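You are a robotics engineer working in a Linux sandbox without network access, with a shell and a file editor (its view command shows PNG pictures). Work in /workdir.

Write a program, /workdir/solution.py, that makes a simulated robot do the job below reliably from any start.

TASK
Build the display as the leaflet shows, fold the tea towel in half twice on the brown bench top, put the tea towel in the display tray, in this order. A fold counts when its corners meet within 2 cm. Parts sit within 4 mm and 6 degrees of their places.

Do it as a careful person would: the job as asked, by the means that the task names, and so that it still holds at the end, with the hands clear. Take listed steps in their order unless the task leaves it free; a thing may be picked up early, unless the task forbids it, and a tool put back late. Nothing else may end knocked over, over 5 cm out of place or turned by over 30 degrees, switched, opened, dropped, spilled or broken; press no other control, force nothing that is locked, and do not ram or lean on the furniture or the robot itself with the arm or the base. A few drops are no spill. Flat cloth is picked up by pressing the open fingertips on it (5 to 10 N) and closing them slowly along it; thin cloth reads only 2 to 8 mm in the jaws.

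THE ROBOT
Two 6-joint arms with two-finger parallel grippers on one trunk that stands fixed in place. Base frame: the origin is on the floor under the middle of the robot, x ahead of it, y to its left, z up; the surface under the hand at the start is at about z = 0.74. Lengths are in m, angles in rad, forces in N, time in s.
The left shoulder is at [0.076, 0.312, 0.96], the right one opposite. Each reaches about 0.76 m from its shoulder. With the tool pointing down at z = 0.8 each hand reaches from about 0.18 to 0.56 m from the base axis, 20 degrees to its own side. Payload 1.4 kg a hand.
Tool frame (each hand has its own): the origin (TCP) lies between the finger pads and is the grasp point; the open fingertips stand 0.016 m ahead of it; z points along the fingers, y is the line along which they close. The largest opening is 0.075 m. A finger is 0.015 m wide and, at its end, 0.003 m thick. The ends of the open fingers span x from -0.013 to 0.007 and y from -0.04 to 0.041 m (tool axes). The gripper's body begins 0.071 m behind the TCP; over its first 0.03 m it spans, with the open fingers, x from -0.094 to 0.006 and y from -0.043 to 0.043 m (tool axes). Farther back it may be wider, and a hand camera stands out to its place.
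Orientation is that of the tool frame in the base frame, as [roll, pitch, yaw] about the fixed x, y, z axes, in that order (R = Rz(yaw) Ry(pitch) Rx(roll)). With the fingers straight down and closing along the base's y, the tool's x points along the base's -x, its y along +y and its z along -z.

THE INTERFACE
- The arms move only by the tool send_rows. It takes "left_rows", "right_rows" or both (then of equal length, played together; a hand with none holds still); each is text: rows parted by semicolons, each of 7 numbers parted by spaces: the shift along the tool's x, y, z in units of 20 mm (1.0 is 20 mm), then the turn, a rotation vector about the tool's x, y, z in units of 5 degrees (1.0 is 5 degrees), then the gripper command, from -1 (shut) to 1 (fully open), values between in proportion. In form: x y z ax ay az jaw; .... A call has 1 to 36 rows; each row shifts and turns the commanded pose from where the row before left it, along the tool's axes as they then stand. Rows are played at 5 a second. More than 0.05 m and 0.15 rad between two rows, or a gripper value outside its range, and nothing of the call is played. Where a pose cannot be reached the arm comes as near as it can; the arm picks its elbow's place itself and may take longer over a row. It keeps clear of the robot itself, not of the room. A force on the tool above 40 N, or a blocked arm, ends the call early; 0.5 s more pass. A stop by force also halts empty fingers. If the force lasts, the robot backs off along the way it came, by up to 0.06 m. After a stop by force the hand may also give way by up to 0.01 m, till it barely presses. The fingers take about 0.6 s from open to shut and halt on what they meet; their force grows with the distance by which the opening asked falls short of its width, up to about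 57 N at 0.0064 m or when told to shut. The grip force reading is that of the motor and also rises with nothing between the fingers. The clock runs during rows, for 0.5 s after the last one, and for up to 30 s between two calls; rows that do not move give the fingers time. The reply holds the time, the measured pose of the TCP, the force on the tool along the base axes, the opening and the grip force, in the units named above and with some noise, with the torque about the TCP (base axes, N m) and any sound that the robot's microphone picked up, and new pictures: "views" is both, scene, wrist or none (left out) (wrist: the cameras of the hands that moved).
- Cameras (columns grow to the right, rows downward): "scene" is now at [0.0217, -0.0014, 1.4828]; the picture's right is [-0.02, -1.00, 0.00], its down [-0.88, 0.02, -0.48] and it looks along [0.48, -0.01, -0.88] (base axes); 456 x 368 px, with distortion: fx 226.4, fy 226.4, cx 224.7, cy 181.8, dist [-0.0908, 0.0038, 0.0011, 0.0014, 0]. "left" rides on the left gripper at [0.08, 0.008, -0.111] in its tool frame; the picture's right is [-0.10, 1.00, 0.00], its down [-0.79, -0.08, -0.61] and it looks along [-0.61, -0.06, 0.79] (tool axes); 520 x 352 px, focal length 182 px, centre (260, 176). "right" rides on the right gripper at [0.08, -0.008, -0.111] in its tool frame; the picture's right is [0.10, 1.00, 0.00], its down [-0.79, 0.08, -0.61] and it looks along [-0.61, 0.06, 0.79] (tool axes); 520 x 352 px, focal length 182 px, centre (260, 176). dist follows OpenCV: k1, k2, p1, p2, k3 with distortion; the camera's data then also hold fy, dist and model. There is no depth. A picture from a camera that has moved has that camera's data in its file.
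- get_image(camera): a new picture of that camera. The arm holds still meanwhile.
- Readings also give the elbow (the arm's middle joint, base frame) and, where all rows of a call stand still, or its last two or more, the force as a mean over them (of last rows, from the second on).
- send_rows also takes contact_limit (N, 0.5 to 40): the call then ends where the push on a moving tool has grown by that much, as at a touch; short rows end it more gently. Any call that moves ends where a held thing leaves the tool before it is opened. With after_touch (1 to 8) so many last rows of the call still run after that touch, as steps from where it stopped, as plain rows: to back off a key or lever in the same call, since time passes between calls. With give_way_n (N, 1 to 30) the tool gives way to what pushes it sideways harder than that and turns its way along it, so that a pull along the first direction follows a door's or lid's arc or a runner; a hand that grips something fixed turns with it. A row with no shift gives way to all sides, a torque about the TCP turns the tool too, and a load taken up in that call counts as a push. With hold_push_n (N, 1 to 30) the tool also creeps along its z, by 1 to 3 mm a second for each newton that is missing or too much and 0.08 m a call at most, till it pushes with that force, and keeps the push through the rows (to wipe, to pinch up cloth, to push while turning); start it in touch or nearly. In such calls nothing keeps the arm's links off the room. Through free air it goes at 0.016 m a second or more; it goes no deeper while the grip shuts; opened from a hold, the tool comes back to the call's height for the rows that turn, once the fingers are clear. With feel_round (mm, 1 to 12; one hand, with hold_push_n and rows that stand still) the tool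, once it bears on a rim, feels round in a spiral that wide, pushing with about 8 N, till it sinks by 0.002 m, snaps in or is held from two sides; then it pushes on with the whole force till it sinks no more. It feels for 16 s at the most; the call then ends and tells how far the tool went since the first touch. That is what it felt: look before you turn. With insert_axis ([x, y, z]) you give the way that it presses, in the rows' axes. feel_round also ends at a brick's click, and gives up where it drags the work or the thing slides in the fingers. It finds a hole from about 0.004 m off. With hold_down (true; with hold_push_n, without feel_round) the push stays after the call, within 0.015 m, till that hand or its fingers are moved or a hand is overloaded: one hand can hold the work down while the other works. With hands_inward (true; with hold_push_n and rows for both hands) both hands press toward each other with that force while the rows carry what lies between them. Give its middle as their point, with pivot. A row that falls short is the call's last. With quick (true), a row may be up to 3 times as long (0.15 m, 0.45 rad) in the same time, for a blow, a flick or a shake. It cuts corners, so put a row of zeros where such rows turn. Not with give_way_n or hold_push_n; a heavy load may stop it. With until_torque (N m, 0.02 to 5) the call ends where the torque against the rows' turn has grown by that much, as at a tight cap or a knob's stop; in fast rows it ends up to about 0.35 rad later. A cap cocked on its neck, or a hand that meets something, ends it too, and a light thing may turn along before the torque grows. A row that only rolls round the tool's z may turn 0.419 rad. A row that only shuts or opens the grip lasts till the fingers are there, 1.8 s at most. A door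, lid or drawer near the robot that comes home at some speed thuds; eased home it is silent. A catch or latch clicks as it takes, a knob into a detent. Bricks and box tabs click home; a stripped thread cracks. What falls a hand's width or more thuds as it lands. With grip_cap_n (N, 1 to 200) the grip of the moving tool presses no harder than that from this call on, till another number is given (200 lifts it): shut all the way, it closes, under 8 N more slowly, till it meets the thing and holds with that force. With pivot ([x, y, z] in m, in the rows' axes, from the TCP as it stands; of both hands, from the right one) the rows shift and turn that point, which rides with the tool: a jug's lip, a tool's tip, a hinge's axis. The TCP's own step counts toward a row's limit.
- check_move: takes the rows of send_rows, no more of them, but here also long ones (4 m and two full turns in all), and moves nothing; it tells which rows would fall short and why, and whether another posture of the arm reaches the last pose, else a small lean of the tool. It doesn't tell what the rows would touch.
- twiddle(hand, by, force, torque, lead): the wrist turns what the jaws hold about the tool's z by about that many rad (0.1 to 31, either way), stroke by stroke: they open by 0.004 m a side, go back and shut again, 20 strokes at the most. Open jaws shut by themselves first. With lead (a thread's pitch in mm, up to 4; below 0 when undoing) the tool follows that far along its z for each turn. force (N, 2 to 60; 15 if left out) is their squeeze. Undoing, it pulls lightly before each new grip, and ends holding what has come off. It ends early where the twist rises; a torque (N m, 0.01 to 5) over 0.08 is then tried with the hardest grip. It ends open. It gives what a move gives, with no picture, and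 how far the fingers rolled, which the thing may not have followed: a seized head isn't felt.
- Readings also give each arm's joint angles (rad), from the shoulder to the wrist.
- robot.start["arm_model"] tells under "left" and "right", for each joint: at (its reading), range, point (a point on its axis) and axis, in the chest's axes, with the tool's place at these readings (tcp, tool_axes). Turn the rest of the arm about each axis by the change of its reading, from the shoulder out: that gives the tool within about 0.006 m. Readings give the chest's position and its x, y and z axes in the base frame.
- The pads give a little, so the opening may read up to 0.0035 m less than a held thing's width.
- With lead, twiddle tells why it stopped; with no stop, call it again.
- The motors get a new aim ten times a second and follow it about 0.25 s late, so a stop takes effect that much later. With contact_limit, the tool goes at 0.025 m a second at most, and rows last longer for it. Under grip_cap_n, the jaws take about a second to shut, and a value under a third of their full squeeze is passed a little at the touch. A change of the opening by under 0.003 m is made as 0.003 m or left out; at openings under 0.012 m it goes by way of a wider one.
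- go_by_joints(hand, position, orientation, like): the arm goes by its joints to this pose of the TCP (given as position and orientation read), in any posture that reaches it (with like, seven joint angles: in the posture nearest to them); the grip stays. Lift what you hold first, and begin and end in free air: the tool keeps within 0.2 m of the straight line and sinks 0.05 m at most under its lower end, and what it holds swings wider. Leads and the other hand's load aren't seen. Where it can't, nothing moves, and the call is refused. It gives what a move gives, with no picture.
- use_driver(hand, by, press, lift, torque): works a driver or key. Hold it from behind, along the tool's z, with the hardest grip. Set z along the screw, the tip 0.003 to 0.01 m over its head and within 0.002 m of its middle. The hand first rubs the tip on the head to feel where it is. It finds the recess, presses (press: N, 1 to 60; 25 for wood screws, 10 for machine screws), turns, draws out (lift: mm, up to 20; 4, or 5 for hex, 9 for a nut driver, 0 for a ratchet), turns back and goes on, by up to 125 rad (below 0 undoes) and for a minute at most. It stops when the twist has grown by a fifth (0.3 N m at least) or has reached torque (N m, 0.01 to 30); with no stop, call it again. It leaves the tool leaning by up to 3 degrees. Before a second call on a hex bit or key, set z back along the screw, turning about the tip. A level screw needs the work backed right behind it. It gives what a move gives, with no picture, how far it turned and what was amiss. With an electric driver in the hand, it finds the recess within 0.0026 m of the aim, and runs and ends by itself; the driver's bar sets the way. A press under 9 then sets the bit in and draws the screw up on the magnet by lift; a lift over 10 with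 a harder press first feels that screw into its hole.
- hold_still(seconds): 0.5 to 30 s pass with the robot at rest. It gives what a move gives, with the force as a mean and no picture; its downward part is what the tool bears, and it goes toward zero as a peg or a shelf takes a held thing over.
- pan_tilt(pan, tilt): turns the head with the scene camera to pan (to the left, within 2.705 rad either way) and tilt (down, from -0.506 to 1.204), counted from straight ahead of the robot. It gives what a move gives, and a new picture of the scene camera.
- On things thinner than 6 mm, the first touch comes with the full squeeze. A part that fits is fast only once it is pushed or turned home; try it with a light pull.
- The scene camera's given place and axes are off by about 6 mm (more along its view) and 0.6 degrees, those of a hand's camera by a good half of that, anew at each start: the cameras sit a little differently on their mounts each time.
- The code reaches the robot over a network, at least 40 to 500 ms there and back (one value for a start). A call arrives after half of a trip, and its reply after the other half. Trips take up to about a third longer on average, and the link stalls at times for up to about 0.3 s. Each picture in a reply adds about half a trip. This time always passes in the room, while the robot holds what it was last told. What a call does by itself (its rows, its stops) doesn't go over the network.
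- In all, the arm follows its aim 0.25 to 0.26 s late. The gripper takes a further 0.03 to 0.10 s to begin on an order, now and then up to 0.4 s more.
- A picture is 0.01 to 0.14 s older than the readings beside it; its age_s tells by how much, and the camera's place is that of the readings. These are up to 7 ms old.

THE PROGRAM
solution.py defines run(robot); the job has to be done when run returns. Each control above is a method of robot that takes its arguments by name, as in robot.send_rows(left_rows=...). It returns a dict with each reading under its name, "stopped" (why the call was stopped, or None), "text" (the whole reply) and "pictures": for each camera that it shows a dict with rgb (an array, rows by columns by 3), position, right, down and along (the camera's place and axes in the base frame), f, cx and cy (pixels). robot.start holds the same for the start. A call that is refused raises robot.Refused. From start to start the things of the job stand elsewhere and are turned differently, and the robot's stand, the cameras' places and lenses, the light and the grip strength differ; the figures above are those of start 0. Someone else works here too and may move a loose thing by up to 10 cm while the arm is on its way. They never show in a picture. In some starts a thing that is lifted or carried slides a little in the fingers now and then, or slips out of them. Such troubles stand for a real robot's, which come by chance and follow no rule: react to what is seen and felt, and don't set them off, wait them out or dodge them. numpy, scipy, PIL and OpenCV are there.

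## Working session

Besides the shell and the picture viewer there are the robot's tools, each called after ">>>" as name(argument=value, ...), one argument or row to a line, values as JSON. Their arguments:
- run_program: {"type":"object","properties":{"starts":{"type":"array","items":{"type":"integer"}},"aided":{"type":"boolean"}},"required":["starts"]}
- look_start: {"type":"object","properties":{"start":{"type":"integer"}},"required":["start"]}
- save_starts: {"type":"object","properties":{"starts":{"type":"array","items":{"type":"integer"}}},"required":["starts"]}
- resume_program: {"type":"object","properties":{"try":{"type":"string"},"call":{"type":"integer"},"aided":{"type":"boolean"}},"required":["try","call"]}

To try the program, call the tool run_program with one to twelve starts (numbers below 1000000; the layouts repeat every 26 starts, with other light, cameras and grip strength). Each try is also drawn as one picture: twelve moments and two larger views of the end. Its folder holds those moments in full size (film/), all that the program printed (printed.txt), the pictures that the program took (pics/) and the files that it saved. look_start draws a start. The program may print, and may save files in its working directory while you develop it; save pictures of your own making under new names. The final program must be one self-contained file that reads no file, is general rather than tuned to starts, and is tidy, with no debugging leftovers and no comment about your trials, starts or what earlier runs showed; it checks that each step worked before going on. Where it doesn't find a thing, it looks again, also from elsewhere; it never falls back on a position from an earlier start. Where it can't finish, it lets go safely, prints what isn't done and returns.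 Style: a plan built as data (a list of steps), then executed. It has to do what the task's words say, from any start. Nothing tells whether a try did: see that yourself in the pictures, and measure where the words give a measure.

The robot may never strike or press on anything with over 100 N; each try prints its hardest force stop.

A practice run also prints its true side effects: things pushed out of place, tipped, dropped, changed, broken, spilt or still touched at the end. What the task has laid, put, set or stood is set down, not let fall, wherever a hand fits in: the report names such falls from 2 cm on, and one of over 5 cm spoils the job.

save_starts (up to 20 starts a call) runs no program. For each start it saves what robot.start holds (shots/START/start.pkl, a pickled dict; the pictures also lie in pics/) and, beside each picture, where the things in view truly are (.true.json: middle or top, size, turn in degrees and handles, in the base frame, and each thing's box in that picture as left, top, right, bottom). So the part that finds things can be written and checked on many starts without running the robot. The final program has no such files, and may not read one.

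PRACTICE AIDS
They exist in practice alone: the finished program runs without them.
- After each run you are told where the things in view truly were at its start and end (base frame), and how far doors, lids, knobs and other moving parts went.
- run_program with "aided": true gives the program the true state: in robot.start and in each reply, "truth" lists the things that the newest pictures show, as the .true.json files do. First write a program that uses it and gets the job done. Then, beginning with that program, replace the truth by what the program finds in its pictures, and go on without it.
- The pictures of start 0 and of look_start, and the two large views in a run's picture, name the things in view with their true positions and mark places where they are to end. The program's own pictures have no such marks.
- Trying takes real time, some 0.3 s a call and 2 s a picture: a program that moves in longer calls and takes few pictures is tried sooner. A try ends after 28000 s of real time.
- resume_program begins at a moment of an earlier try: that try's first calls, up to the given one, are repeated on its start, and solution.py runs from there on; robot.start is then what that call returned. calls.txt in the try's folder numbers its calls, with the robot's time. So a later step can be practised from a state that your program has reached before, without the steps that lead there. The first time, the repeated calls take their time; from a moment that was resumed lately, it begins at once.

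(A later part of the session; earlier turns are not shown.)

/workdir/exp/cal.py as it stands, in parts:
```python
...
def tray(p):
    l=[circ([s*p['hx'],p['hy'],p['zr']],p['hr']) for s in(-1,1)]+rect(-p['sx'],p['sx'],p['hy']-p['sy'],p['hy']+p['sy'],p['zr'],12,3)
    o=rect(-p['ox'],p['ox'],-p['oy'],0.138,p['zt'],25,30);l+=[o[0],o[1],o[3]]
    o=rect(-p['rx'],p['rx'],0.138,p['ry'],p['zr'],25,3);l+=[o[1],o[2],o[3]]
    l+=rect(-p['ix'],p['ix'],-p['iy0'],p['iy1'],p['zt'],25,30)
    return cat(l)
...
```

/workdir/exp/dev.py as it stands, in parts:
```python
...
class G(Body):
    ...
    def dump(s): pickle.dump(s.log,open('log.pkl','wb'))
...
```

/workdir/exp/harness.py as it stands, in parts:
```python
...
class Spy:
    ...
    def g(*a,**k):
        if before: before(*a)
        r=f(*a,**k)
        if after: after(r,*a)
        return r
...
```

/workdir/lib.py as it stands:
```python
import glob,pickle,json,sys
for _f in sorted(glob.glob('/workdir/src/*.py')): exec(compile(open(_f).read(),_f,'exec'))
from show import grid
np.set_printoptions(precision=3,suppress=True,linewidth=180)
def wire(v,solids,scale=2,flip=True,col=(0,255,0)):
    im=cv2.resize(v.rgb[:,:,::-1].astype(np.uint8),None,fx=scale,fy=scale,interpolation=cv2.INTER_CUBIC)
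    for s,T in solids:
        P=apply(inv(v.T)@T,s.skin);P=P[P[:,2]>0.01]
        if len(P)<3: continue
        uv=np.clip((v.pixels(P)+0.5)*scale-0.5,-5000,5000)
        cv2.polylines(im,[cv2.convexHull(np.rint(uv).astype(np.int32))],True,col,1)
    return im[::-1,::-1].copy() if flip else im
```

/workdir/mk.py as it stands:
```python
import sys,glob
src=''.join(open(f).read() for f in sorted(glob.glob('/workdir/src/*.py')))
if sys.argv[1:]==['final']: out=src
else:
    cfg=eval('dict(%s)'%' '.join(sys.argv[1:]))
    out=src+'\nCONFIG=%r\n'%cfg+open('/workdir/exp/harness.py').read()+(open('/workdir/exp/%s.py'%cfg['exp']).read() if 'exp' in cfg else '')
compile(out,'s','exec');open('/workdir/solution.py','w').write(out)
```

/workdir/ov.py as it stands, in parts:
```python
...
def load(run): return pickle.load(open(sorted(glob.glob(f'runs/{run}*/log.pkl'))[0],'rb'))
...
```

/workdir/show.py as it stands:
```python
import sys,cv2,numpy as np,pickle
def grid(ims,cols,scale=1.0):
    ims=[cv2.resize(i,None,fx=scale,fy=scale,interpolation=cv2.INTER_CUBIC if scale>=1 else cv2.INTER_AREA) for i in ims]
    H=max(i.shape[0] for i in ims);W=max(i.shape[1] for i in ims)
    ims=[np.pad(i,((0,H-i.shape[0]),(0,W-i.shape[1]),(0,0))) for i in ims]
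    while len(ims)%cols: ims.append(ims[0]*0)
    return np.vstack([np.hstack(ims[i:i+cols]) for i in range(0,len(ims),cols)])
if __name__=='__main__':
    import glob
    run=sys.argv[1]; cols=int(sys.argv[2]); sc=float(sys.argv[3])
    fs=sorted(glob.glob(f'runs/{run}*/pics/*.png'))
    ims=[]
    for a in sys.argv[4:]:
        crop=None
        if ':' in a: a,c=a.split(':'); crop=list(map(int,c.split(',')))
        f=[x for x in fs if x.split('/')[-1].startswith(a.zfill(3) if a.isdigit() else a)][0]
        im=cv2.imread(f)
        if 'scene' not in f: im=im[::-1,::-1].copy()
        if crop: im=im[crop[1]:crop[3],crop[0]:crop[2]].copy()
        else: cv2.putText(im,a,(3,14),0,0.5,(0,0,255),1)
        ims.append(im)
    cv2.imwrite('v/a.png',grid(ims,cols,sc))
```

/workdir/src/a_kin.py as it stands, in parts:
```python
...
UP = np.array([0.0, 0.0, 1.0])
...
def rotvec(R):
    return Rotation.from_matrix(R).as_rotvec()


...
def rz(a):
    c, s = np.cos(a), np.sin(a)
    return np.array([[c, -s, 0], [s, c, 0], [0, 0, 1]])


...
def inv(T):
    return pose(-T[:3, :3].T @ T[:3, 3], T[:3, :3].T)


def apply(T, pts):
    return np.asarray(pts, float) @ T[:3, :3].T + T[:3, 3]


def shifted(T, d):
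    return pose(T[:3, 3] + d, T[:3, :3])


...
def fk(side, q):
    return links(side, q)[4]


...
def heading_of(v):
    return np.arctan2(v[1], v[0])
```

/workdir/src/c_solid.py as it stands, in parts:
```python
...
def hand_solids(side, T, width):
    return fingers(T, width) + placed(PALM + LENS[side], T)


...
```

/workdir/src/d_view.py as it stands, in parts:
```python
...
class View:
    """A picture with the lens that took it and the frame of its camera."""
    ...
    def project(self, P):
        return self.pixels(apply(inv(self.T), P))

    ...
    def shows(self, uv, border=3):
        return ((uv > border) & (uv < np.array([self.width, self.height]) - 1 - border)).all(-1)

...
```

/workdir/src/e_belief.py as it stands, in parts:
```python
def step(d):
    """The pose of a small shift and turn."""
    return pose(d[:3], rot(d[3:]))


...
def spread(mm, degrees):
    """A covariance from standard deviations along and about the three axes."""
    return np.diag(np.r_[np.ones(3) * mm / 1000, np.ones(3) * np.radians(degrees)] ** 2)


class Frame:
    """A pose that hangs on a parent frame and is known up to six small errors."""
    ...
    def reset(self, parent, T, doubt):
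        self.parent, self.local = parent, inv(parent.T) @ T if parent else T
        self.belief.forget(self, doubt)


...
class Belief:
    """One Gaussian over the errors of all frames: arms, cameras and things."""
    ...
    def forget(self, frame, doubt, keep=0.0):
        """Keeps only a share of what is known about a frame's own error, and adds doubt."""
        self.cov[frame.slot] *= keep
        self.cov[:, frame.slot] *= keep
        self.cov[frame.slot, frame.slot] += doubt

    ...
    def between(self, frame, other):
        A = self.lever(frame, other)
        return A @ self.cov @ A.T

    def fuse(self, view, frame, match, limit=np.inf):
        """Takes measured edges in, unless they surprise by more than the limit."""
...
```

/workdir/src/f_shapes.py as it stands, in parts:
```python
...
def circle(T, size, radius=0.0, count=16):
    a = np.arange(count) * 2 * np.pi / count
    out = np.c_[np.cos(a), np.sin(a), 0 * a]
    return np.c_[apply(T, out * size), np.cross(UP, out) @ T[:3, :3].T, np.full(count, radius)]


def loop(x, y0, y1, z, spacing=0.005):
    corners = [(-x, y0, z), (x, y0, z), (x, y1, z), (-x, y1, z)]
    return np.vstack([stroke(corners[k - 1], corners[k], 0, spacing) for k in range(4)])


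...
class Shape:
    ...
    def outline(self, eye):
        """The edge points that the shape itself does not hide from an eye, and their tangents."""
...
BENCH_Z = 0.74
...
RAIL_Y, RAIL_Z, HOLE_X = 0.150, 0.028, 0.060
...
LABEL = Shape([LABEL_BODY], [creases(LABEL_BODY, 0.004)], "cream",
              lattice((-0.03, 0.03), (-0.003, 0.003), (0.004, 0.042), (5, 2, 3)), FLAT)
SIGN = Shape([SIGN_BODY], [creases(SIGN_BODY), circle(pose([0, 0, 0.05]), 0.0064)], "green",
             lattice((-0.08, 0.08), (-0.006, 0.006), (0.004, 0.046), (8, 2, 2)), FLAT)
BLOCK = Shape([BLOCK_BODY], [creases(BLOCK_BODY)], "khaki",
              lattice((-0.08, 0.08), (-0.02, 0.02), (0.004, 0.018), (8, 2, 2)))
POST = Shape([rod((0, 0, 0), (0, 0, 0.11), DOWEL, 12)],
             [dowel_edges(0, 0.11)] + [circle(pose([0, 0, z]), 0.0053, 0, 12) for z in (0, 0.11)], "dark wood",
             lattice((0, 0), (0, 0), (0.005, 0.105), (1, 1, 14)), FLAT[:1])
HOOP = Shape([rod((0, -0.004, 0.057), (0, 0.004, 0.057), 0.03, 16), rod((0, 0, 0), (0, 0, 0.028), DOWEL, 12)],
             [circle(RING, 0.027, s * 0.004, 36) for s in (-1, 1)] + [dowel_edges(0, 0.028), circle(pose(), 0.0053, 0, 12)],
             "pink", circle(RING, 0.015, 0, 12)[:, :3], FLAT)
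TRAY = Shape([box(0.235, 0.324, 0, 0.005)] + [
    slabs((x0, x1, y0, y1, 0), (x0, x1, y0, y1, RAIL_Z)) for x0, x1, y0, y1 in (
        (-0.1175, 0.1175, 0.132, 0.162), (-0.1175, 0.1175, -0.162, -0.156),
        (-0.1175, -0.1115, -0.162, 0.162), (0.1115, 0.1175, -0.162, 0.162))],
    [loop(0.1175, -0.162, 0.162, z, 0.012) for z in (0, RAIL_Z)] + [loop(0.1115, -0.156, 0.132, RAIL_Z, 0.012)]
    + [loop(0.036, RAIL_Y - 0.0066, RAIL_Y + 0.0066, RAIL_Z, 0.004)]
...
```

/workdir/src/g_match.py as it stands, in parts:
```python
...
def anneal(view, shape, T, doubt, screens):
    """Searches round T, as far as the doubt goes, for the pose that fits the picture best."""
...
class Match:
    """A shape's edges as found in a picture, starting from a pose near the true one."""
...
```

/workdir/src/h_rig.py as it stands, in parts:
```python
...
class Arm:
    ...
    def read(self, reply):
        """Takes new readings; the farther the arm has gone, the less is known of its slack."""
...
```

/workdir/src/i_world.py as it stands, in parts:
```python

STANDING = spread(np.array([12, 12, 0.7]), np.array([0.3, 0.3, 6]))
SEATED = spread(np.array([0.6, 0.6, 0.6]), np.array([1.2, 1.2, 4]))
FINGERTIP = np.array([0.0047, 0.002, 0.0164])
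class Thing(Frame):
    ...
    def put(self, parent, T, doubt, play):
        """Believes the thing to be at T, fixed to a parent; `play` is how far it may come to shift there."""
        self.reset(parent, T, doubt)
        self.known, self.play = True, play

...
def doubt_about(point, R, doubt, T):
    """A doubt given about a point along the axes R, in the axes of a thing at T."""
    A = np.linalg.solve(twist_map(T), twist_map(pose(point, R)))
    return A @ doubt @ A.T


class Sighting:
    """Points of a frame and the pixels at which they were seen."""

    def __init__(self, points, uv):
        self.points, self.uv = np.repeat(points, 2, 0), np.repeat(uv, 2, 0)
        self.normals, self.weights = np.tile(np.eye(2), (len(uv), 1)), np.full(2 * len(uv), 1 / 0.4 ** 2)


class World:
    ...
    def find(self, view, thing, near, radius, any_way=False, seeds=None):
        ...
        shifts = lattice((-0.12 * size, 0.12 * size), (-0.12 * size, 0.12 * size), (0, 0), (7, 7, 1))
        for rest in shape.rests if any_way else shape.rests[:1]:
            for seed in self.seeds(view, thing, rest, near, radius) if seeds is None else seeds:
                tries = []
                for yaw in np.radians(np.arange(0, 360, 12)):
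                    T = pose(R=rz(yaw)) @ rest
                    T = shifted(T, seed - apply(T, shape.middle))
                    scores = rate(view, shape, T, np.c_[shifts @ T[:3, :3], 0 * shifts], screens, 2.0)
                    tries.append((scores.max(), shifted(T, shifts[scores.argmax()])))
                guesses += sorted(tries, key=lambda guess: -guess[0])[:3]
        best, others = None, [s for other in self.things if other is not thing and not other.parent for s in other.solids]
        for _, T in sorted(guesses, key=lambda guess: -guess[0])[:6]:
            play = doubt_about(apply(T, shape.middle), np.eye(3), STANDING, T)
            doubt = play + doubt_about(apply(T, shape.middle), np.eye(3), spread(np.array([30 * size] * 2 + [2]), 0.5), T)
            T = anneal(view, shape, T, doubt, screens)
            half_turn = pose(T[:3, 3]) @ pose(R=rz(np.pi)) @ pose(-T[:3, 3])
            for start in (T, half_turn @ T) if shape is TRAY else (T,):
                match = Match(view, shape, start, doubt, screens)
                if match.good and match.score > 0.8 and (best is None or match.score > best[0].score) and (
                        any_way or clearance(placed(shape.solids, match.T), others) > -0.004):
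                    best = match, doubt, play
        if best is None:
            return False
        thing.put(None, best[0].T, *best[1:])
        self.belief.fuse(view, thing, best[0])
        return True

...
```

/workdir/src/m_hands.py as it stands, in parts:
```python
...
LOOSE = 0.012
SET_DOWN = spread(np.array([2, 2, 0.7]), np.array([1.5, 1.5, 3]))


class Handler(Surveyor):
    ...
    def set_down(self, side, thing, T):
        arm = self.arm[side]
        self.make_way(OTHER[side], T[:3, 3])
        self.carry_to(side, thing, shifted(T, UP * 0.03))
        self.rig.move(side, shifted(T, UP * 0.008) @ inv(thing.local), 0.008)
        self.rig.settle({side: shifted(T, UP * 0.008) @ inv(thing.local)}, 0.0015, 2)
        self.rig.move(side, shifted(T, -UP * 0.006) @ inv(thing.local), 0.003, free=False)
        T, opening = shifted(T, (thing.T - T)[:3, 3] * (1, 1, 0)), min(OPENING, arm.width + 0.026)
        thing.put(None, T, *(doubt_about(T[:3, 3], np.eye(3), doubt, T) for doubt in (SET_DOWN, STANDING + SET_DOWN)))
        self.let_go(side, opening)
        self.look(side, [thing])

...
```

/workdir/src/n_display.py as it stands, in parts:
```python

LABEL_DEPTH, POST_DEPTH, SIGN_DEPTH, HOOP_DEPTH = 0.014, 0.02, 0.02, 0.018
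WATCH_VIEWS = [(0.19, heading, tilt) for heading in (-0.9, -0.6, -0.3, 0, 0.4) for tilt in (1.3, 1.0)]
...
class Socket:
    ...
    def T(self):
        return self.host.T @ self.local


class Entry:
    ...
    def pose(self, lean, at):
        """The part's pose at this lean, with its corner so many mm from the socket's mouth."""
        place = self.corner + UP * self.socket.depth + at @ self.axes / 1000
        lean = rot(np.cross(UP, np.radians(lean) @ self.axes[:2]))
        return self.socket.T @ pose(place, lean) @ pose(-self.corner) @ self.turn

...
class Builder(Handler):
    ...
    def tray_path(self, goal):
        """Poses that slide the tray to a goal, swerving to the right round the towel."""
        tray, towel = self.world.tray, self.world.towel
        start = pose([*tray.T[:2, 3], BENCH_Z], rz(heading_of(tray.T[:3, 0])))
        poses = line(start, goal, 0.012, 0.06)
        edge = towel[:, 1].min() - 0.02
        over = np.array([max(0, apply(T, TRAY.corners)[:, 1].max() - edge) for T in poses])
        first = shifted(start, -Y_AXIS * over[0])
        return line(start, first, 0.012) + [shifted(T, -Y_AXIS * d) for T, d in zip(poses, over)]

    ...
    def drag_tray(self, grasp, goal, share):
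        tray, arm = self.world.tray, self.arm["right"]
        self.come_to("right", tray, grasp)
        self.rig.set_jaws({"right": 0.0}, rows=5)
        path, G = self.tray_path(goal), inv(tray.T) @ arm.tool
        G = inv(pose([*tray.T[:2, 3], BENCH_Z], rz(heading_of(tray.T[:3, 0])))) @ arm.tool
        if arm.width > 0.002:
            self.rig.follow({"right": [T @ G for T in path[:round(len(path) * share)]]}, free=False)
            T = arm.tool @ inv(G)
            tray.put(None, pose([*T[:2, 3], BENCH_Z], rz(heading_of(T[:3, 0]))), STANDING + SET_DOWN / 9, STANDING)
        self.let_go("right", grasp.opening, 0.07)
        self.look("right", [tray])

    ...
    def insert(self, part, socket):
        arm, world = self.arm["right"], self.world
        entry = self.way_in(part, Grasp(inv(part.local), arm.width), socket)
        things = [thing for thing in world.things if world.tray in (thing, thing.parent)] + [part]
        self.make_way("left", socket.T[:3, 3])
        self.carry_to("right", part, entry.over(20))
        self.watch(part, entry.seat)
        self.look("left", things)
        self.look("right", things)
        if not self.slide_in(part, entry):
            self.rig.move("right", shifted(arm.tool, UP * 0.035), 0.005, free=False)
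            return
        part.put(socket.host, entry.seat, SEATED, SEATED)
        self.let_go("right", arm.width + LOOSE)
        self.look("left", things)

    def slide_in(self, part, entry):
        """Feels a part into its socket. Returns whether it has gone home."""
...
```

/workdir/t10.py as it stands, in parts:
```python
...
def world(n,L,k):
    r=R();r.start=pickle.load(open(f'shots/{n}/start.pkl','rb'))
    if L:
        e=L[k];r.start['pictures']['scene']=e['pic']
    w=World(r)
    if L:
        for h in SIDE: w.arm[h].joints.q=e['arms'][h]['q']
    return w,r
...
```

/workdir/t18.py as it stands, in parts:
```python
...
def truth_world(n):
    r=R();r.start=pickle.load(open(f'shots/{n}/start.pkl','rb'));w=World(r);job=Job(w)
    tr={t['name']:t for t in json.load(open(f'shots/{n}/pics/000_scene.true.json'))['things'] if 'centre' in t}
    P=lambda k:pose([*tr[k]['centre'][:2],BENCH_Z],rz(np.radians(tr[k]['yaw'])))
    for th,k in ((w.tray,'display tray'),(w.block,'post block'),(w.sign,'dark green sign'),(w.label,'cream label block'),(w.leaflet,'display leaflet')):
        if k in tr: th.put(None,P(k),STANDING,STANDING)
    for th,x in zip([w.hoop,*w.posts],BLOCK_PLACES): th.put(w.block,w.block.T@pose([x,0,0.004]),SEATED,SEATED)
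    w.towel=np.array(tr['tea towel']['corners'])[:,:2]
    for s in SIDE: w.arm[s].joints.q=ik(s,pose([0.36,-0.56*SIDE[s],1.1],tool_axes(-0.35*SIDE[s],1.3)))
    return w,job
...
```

>>> run_program(
  starts=[0,3,9,12],
)

```text
start 0: the program ran to its end; ended at 283 s after 124 calls; force stops 0; side effects: none; picture: runs/021_start0/film.png
truly, at the start (base frame, m): display tray middle [0.516, -0.34, 0.754], turned -53.0 degrees; sign post middle [0.56, 0.523, 0.799], turned 166.0 degrees; sign post middle [0.549, 0.48, 0.799], turned 166.0 degrees; dark green sign middle [0.363, 0.565, 0.765], turned 139.0 degrees; cream label block middle [0.317, 0.4, 0.763], turned -12.0 degrees; little woven hoop middle [0.534, 0.417, 0.788], turned -104.0 degrees; tea towel middle [0.445, 0.11, 0.741], its own corners [[0.279, -0.123, 0.741], [0.596, -0.127, 0.745], [0.604, 0.335, 0.741], [0.287, 0.338, 0.741]], 100% lying open; brown bench top top [0.63, 0.1, 0.74], turned -90.0 degrees; display tray top [0.506, -0.348, 0.745], turned -53.0 degrees; post block middle [0.546, 0.465, 0.751], turned -104.0 degrees
truly, at the end (base frame, m): display tray middle [0.516, -0.34, 0.754], turned -53.0 degrees; sign post middle [0.56, 0.523, 0.799], turned 166.0 degrees; sign post middle [0.549, 0.48, 0.799], turned 166.0 degrees; dark green sign middle [0.363, 0.565, 0.765], turned 139.0 degrees; cream label block middle [0.317, 0.4, 0.763], turned -12.0 degrees; little woven hoop middle [0.534, 0.417, 0.788], turned -104.0 degrees; tea towel middle [0.445, 0.11, 0.741], its own corners [[0.279, -0.123, 0.741], [0.596, -0.127, 0.745], [0.604, 0.335, 0.741], [0.287, 0.338, 0.741]], 100% lying open; brown bench top top [0.63, 0.1, 0.74], turned -90.0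 degrees; display tray top [0.506, -0.348, 0.745], turned -53.0 degrees; post block middle [0.546, 0.465, 0.751], turned -104.0 degrees
calls 124 sim 283s real 240s

start 3: the program ran to its end; ended at 284 s after 125 calls; force stops 0; side effects: none; picture: runs/021_start3/film.png
truly, at the start (base frame, m): display tray middle [0.502, -0.433, 0.754], turned 29.0 degrees; sign post middle [0.595, 0.437, 0.799], turned -177.0 degrees; sign post middle [0.598, 0.393, 0.799], turned -177.0 degrees; dark green sign middle [0.327, 0.401, 0.765], turned -114.0 degrees; cream label block middle [0.436, 0.314, 0.763], turned -56.0 degrees; little woven hoop middle [0.602, 0.328, 0.788], turned -87.0 degrees; tea towel middle [0.375, 0.009, 0.741], its own corners [[0.199, -0.216, 0.741], [0.515, -0.234, 0.745], [0.544, 0.226, 0.741], [0.227, 0.244, 0.741]], 100% lying open; brown bench top top [0.58, 0.0, 0.74], turned -90.0 degrees; display tray top [0.508, -0.443, 0.745], turned 29.0 degrees; post block middle [0.599, 0.378, 0.751], turned -87.0 degrees; display leaflet middle [0.688, 0.004, 0.873], turned -96.0 degrees
truly, at the end (base frame, m): display tray middle [0.502, -0.433, 0.754], turned 29.0 degrees; sign post middle [0.595, 0.437, 0.799], turned -177.0 degrees; sign post middle [0.598, 0.393, 0.799], turned -177.0 degrees; dark green sign middle [0.327, 0.401, 0.765], turned -114.0 degrees; cream label block middle [0.436, 0.314, 0.763], turned -56.0 degrees; little woven hoop middle [0.602, 0.328, 0.788], turned -87.0 degrees; tea towel middle [0.375, 0.009, 0.741], its own corners [[0.199, -0.216, 0.741], [0.515, -0.234, 0.745], [0.544, 0.226, 0.741], [0.227, 0.244, 0.741]], 100% lying open; brown bench top top [0.58, 0.0, 0.74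], turned -90.0 degrees; display tray top [0.508, -0.443, 0.745], turned 29.0 degrees; display leaflet middle [0.688, 0.004, 0.873], turned -96.0 degrees
calls 125 sim 284s real 241s

start 9: the program ran to its end; ended at 282 s after 123 calls; force stops 0; side effects: none; picture: runs/021_start9/film.png
truly, at the start (base frame, m): display tray middle [0.337, -0.321, 0.754], turned -95.0 degrees; sign post middle [0.419, 0.512, 0.799], turned -150.0 degrees; sign post middle [0.441, 0.473, 0.799], turned -150.0 degrees; dark green sign middle [0.247, 0.535, 0.765], turned 173.0 degrees; cream label block middle [0.482, 0.305, 0.763], turned 180.0 degrees; little woven hoop middle [0.473, 0.416, 0.788], turned -60.0 degrees; tea towel middle [0.345, 0.06, 0.741], its own corners [[0.179, -0.173, 0.741], [0.496, -0.177, 0.745], [0.504, 0.285, 0.741], [0.187, 0.288, 0.741]], 100% lying open; brown bench top top [0.53, 0.05, 0.74], turned -90.0 degrees; display tray top [0.325, -0.32, 0.745], turned -95.0 degrees; post block middle [0.448, 0.46, 0.751], turned -60.0 degrees
truly, at the end (base frame, m): display tray middle [0.337, -0.321, 0.754], turned -95.0 degrees; sign post middle [0.419, 0.512, 0.799], turned -150.0 degrees; sign post middle [0.441, 0.473, 0.799], turned -150.0 degrees; dark green sign middle [0.247, 0.535, 0.765], turned 173.0 degrees; cream label block middle [0.482, 0.305, 0.763], turned 180.0 degrees; little woven hoop middle [0.473, 0.416, 0.788], turned -60.0 degrees; tea towel middle [0.345, 0.06, 0.741], its own corners [[0.179, -0.173, 0.741], [0.496, -0.177, 0.745], [0.504, 0.285, 0.741], [0.187, 0.288, 0.741]], 100% lying open; brown bench top top [0.53, 0.05, 0.74], turned -90.0 degrees; display tray top [0.325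, -0.32, 0.745], turned -95.0 degrees; post block middle [0.448, 0.46, 0.751], turned -60.0 degrees
calls 123 sim 281s real 253s

start 12: the program ran to its end; ended at 295 s after 122 calls; force stops 0; side effects: none; picture: runs/021_start12/film.png
truly, at the start (base frame, m): display tray middle [0.426, -0.482, 0.754], turned 85.0 degrees; sign post middle [0.509, 0.353, 0.799], turned 156.0 degrees; sign post middle [0.49, 0.312, 0.799], turned 156.0 degrees; dark green sign middle [0.321, 0.248, 0.765], turned -9.0 degrees; cream label block middle [0.272, 0.389, 0.763], turned 69.0 degrees; little woven hoop middle [0.464, 0.252, 0.788], turned -114.0 degrees; tea towel middle [0.395, -0.04, 0.741], its own corners [[0.229, -0.273, 0.741], [0.546, -0.277, 0.745], [0.554, 0.185, 0.741], [0.237, 0.188, 0.741]], 100% lying open; brown bench top top [0.58, -0.05, 0.74], turned -90.0 degrees; display tray top [0.438, -0.483, 0.745], turned 85.0 degrees; post block middle [0.484, 0.298, 0.751], turned -114.0 degrees
truly, at the end (base frame, m): display tray middle [0.426, -0.482, 0.754], turned 85.0 degrees; sign post middle [0.509, 0.353, 0.799], turned 156.0 degrees; sign post middle [0.49, 0.312, 0.799], turned 156.0 degrees; dark green sign middle [0.321, 0.248, 0.765], turned -9.0 degrees; cream label block middle [0.272, 0.389, 0.763], turned 69.0 degrees; little woven hoop middle [0.464, 0.252, 0.788], turned -114.0 degrees; tea towel middle [0.395, -0.04, 0.741], its own corners [[0.229, -0.273, 0.741], [0.546, -0.277, 0.745], [0.554, 0.185, 0.741], [0.237, 0.188, 0.741]], 100% lying open; brown bench top top [0.58, -0.05, 0.74], turned -90.0 degrees; display tray top [0.438, -0.483, 0.745], turned 85.0 degrees
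calls 122 sim 295s real 244s
```

```bash
cd /workdir && cat > t22.py <<'E'
from lib import *
SH={'display tray':TRAY,'post block':BLOCK,'dark green sign':SIGN,'cream label block':LABEL,'little woven hoop':HOOP,'sign post':POST}
def truepose(t): return pose(np.array(t['centre'])-[0,0,t['size'][2]/2],rz(np.radians(t['yaw'])))
class Z:
    def __init__(s,B): s.B=B
    def twist(s): return np.zeros((6,len(s.B.cov)))
out={};ims=[]
for n in map(int,sys.argv[1:]):
    L=pickle.load(open(f'runs/021_start{n}/cal.pkl','rb'))
    tr=[t for t in json.load(open(f'shots/{n}/pics/000_scene.true.json'))['things'] if t['name'] in SH and 'centre' in t]
    tr.sort(key=lambda t:list(SH).index(t['name']))
    B=Belief();things=[Frame(B,None,truepose(t),spread(np.array([.4,.4,.2]),np.array([.05,.05,.3]))) for t in tr];C=Frame(B,None,pose(),spread(1,1))
    for e in L:
        h=e['h'];T0=e['base']@fk(h,e['q']+e['off'])@e['M'];v=View(e['pic'],C);best=None
        cand=[(t,f) for t,f in zip(tr,things) if (h=='right')==('tray' in t['name']) and t['name'] not in('little woven hoop',)]
        state=[f.local for f in B.frames],B.cov.copy()
        for trial in range(3):
            for f,l in zip(B.frames,state[0]): f.local=l
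            B.cov=state[1].copy();C.reset(None,T0@step(np.random.default_rng(trial).normal(0,1,6)*np.r_[[.002]*3,[.015]*3]*(trial>0)),spread(6,1.5));sc=[]
            for t,f in cand[trial%len(cand):]+cand[:trial%len(cand)]:
                sh=SH[t['name']]
                scr=[(s,g.T,0.001) for u,g in zip(tr,things) if g is not f for s in SH[u['name']].solids]+[(s,T,0.004) for s,T in hand_solids(h,C.T@inv(e['M']),0.075)[:7]]
                D=B.between(f,C)+spread(.7,0.4);m=Match(v,sh,anneal(v,sh,f.T,D,scr),D,scr)
                if m.good and B.fuse(v,f,m,40): sc.append(m.quality)
            if sc and (best is None or sum(sc)>sum(best[0])): best=sc,C.T,B.between(C,Z(B))
        for f,l in zip(B.frames,state[0]): f.local=l
        B.cov=state[1].copy()
        if best and max(best[0])>0.7:
            D=inv(T0)@best[1];out.setdefault((n,h),[]).append(dict(q=e['q'],aim=e['aim'],T=best[1],M=e['M'],cov=best[2],T0=T0,sc=best[0]))
pickle.dump(out,open('fit3_%s.pkl'%sys.argv[1],'wb'))
E
(python3 t22.py 0 3 & python3 t22.py 9 12; wait); python3 - <<'E'
from lib import *
d={**pickle.load(open('fit3_0.pkl','rb')),**pickle.load(open('fit3_9.pkl','rb'))}
for k,L in d.items():
    E=np.array([np.r_[(e['T']-e['T0'])[:3,3]*1000,np.degrees(rotvec((inv(e['T0'])@e['T'])[:3,:3]))] for e in L])
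    print(k,len(L),'rms',np.sqrt((E**2).mean(0)).round(1),'max',np.abs(E).max(0).round(1),'sd',np.mean([np.sqrt(np.diag(e['cov']))*np.r_[[1e3]*3,[57]*3] for e in L],0).round(2),'q %.2f'%np.mean([np.mean(e['sc']) for e in L]))
E
```

```text
(0, 'left') 24 rms [1.1 2.2 2.  0.8 0.5 0.3] max [3.2 4.9 3.5 1.3 1.  0.5] sd [0.99 0.87 0.59 0.16 0.15 0.12] q 0.90
(0, 'right') 17 rms [2.7 3.4 2.3 0.4 0.3 0.2] max [6.6 8.9 8.3 1.3 0.8 0.4] sd [2.36 1.6  1.21 0.26 0.36 0.29] q 0.86
(3, 'left') 24 rms [1.5 4.5 3.  0.4 0.4 0.6] max [3.5 6.3 7.3 0.8 1.1 1.1] sd [1.15 0.97 0.6  0.17 0.18 0.14] q 0.89
(3, 'right') 22 rms [3.3 3.1 2.2 0.6 0.5 0.6] max [7.5 7.6 7.2 1.1 1.4 1.5] sd [2.01 1.37 0.99 0.23 0.32 0.26] q 0.85
(9, 'left') 24 rms [4.7 5.2 1.3 0.4 0.3 0.3] max [6.6 7.6 3.6 0.9 0.8 0.5] sd [1.06 1.03 0.66 0.21 0.18 0.11] q 0.92
(9, 'right') 16 rms [3.4 2.1 1.3 0.3 0.7 0.5] max [11.9  3.7  2.7  0.7  1.   1.2] sd [2.38 1.86 1.33 0.3  0.38 0.31] q 0.90
(12, 'left') 24 rms [1.1 1.9 2.5 0.3 0.3 0.5] max [3.1 4.4 5.1 0.7 0.7 1.1] sd [0.97 0.98 0.54 0.17 0.16 0.14] q 0.91
(12, 'right') 22 rms [3.3 2.3 2.6 0.2 0.4 0.5] max [8.5 5.8 8.6 0.5 0.9 1.2] sd [2.17 1.39 1.25 0.24 0.35 0.27] q 0.85
```

```bash
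cd /workdir && cat > t23.py <<'E'
from lib import *
class Cam: pass
def truepose(t): return pose(np.array(t['centre'])-[0,0,t['size'][2]/2],rz(np.radians(t['yaw'])))
d={**pickle.load(open('fit3_0.pkl','rb')),**pickle.load(open('fit3_9.pkl','rb'))}
ims=[]
for n in (0,9):
    L=pickle.load(open(f'runs/021_start{n}/cal.pkl','rb'))
    T=truepose([t for t in json.load(open(f'shots/{n}/pics/000_scene.true.json'))['things'] if t['name']=='display tray' and 'centre' in t][0])
    good=[tuple(e['q']) for e in d[n,'right']]
    for e in [e for e in L if e['h']=='right' and tuple(e['q']) not in good][:3]:
        c=Cam();c.T=e['base']@fk('right',e['q']+e['off'])@e['M'];v=View(e['pic'],c);s=3
        im=cv2.resize(e['pic']['rgb'][:,:,::-1],None,fx=s,fy=s,interpolation=cv2.INTER_CUBIC)
        P,_=TRAY.outline(apply(inv(T),v.T[:3,3]));uv=v.project(apply(T,P));uv=uv[v.shows(uv)]
        for p in np.rint((uv+.5)*s-.5).astype(int): cv2.circle(im,tuple(map(int,p)),1,(0,255,0),-1)
        c=np.clip((uv.min(0)+uv.max(0))/2*s,(330,200),(520*s-330,352*s-200)).astype(int)
        ims.append(im[c[1]-200:c[1]+200,c[0]-330:c[0]+330][::-1,::-1].copy())
cv2.imwrite('v/a.png',grid(ims,2,1))
E
python3 t23.py
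```

```text
(no output)
```

View /workdir/v/a.png

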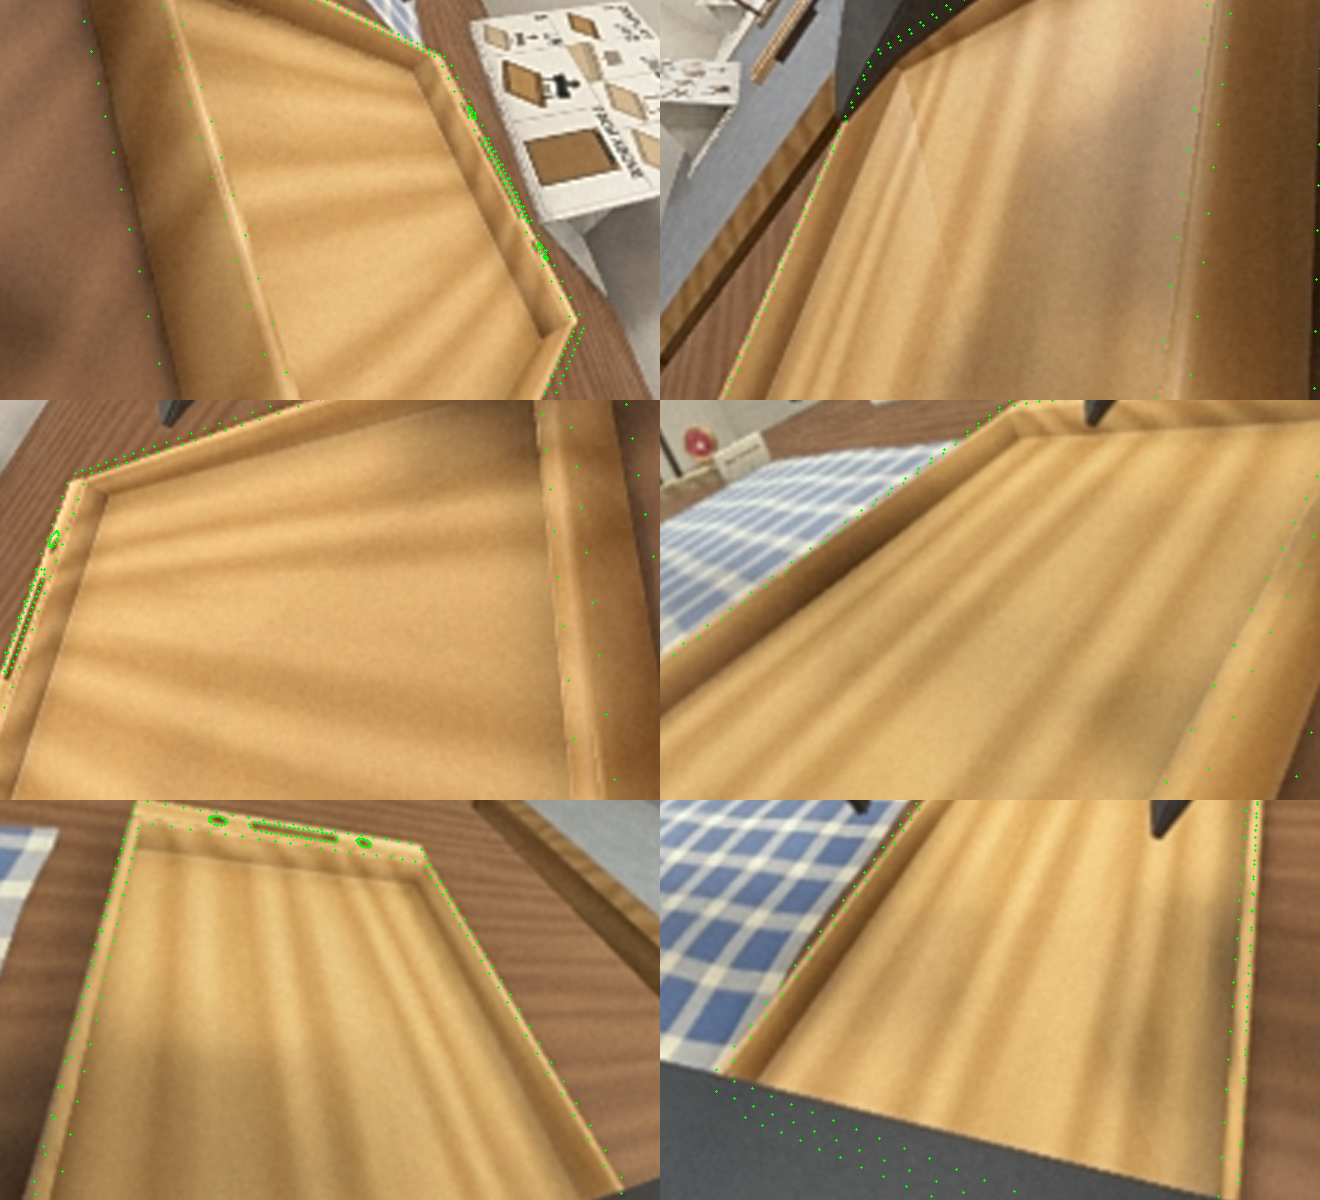

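```bash
cd /workdir && python3 ov.py 013 0-90 | grep -i "tray" | cut -c1-150; python3 ov.py 016 0-99 | cut -c1-200 | head -5
```

```text
18 r tray True q0.62 s1.26 n245|q0.73 s1.33 n243 u8 [ 2  4 -1] yaw -0 tilt 1/0
20 r tray True q0.92 s1.36 n165 u6 [2 3 0] yaw -0 tilt 1/0
22 r tray True q0.93 s1.58 n153 u7 [0 3 0] yaw -0 tilt 1/0
24 r tray True q0.92 s1.44 n199 u2 [0 3 0] yaw 0 tilt 0/0
26 r tray True q0.96 s1.42 n163 u1 [0 3 0] yaw -0 tilt 0/0
27 s tray True q0.73 s1.34 n262|q0.69 s1.33 n263 u0 [0 3 0] yaw -0 tilt 0/0
30 r tray True q0.93 s1.32 n134 u3 [1 3 0] yaw -0 tilt 0/0
32 r tray True q0.95 s1.29 n113 u3 [1 3 0] yaw 0 tilt 0/0
42 r tray True q0.95 s1.35 n159 u0 [-2  2  0] yaw 0 tilt 0/0
43 s tray True q0.68 s1.36 n205|q0.67 s1.37 n202 u2 [1 1 0] yaw 0 tilt 0/0
83 r tray True q0.93 s1.32 n91 u1 [3 0 0] yaw 0 tilt 0/0; label True q0.88 s1.24 n49 u12 [3 0 4] yaw -0 tilt 1/3
85 r tray True q0.89 s1.27 n81 u2 [3 0 0] yaw 0 tilt 0/0; label True q0.84 s1.28 n44 u2 [0 1 3] yaw 0 tilt 1/3
90 r tray True q0.90 s1.24 n78 u1 [3 0 0] yaw 0 tilt 0/0; label True q0.74 s1.19 n51|q0.75 s1.22 n52 u24 [0 1 3] yaw -1 tilt 2/3
84 l tray True q0.63 s1.22 n254|q0.68 s1.19 n252 u26 [4 2 0] yaw 1 tilt 2/0; label True q0.58 s1.15 n71|q0.78 s1.25 n71 u20 [ 1 -1  5] yaw 1 tilt 20/20
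85 r tray True q0.76 s1.07 n80 u6 [5 2 0] yaw 1 tilt 1/0; label True q0.94 s1.53 n49 u4 [ 2 -1  6] yaw -0 tilt 20/20
91 l 
94 l tray True q0.62 s1.22 n254|q0.65 s1.26 n255 u2 [5 2 0] yaw 1 tilt 2/0; label True q0.70 s1.16 n71|q0.73 s1.26 n72 u3 [1 0 5] yaw -1 tilt 21/20
95 r tray True q0.88 s1.16 n82 u14 [5 1 0] yaw 1 tilt 1/0; label True q0.77 s1.47 n48 u3 [2 0 5] yaw -0 tilt 21/21
```

```bash
cd /workdir && python3 - <<'E'
import re
def sub(f,a,b):
    s=open(f).read();assert s.count(a)==1,(f,a,s.count(a));open(f,'w').write(s.replace(a,b))
sub('src/i_world.py',"STANDING = spread(np.array([12, 12, 0.7]), np.array([0.3, 0.3, 6]))\nSEATED = spread(np.array([0.6, 0.6, 0.6]), np.array([1.2, 1.2, 4]))",
"STANDING = spread(np.array([12, 12, 0.3]), np.array([0.05, 0.05, 6]))\nUNEVEN = spread(np.array([2, 2, 1]), np.array([1.5, 1.5, 3]))\nSEATED = spread(np.array([0.5, 0.4, 0.4]), np.array([1.2, 1.2, 1.2]))")
sub('src/i_world.py',"class Sighting:","""def on_bench(T, rest=pose()):
    \"\"\"The pose near T at which a thing lies flat on the bench, in one of its ways to rest.\"\"\"
    flat = pose(UP * BENCH_Z, rz(heading_of(T[:3, :3] @ rest[0, :3]))) @ rest
    return shifted(flat, (T - flat)[:3, 3] * (1, 1, 0))


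class Sighting:""")
sub('src/i_world.py',"tries.append((scores.max(), shifted(T, shifts[scores.argmax()])))","tries.append((scores.max(), shifted(T, shifts[scores.argmax()]), rest))")
sub('src/i_world.py',"""        for _, T in sorted(guesses, key=lambda guess: -guess[0])[:6]:
            play = doubt_about(apply(T, shape.middle), np.eye(3), STANDING, T)
            doubt = play + doubt_about(apply(T, shape.middle), np.eye(3), spread(np.array([30 * size] * 2 + [2]), 0.5), T)
""","""        for _, T, rest in sorted(guesses, key=lambda guess: -guess[0])[:6]:
            play = doubt_about(apply(T, shape.middle), np.eye(3), STANDING + any_way * UNEVEN, T)
            doubt = play + doubt_about(apply(T, shape.middle), np.eye(3), spread(np.array([30 * size] * 2 + [2]), 0.6), T)
""")
sub('src/i_world.py',"best = match, doubt, play","best = match, on_bench(match.T, rest), play")
sub('src/i_world.py',"thing.put(None, best[0].T, *best[1:])","thing.put(None, best[1], best[2], best[2])")
sub('src/m_hands.py',"SET_DOWN = spread(np.array([2, 2, 0.7]), np.array([1.5, 1.5, 3]))\n","")
sub('src/m_hands.py',"(SET_DOWN, STANDING + SET_DOWN)","(UNEVEN, STANDING + UNEVEN)")
sub('src/f_shapes.py',"+ [loop(0.1115, -0.156, 0.132, RAIL_Z, 0.012)]","\n    + [loop(0.1115, -0.156, 0.132, z, 0.016) for z in (0.005, RAIL_Z)]")
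s=open('src/f_shapes.py').read();open('src/f_shapes.py','w').write(s.replace(" \n","\n"))
sub('src/n_display.py',"start = pose([*tray.T[:2, 3], BENCH_Z], rz(heading_of(tray.T[:3, 0])))","start = on_bench(tray.T)")
sub('src/n_display.py',"""        path, G = self.tray_path(goal), inv(tray.T) @ arm.tool
        G = inv(pose([*tray.T[:2, 3], BENCH_Z], rz(heading_of(tray.T[:3, 0])))) @ arm.tool
""","""        path, G = self.tray_path(goal), inv(on_bench(tray.T)) @ arm.tool
""")
sub('src/n_display.py',"""            T = arm.tool @ inv(G)
            tray.put(None, pose([*T[:2, 3], BENCH_Z], rz(heading_of(T[:3, 0]))), STANDING + SET_DOWN / 9, STANDING)
""","""            tray.put(None, on_bench(arm.tool @ inv(G)), STANDING, STANDING)
""")
sub('src/n_display.py',"""        if not self.slide_in(part, entry):
""","""        home = self.slide_in(part, entry)
        world.belief.forget(world.tray, STANDING / 5, 1.0)
        if not home:
            world.belief.forget(part, part.play / 5, 1.0)
""")
sub('src/n_display.py',"0.014, 0.02, 0.02, 0.018","0.014, 0.022, 0.02, 0.018")
E
python3 mk.py "last=7"
```

```text
(no output)
```

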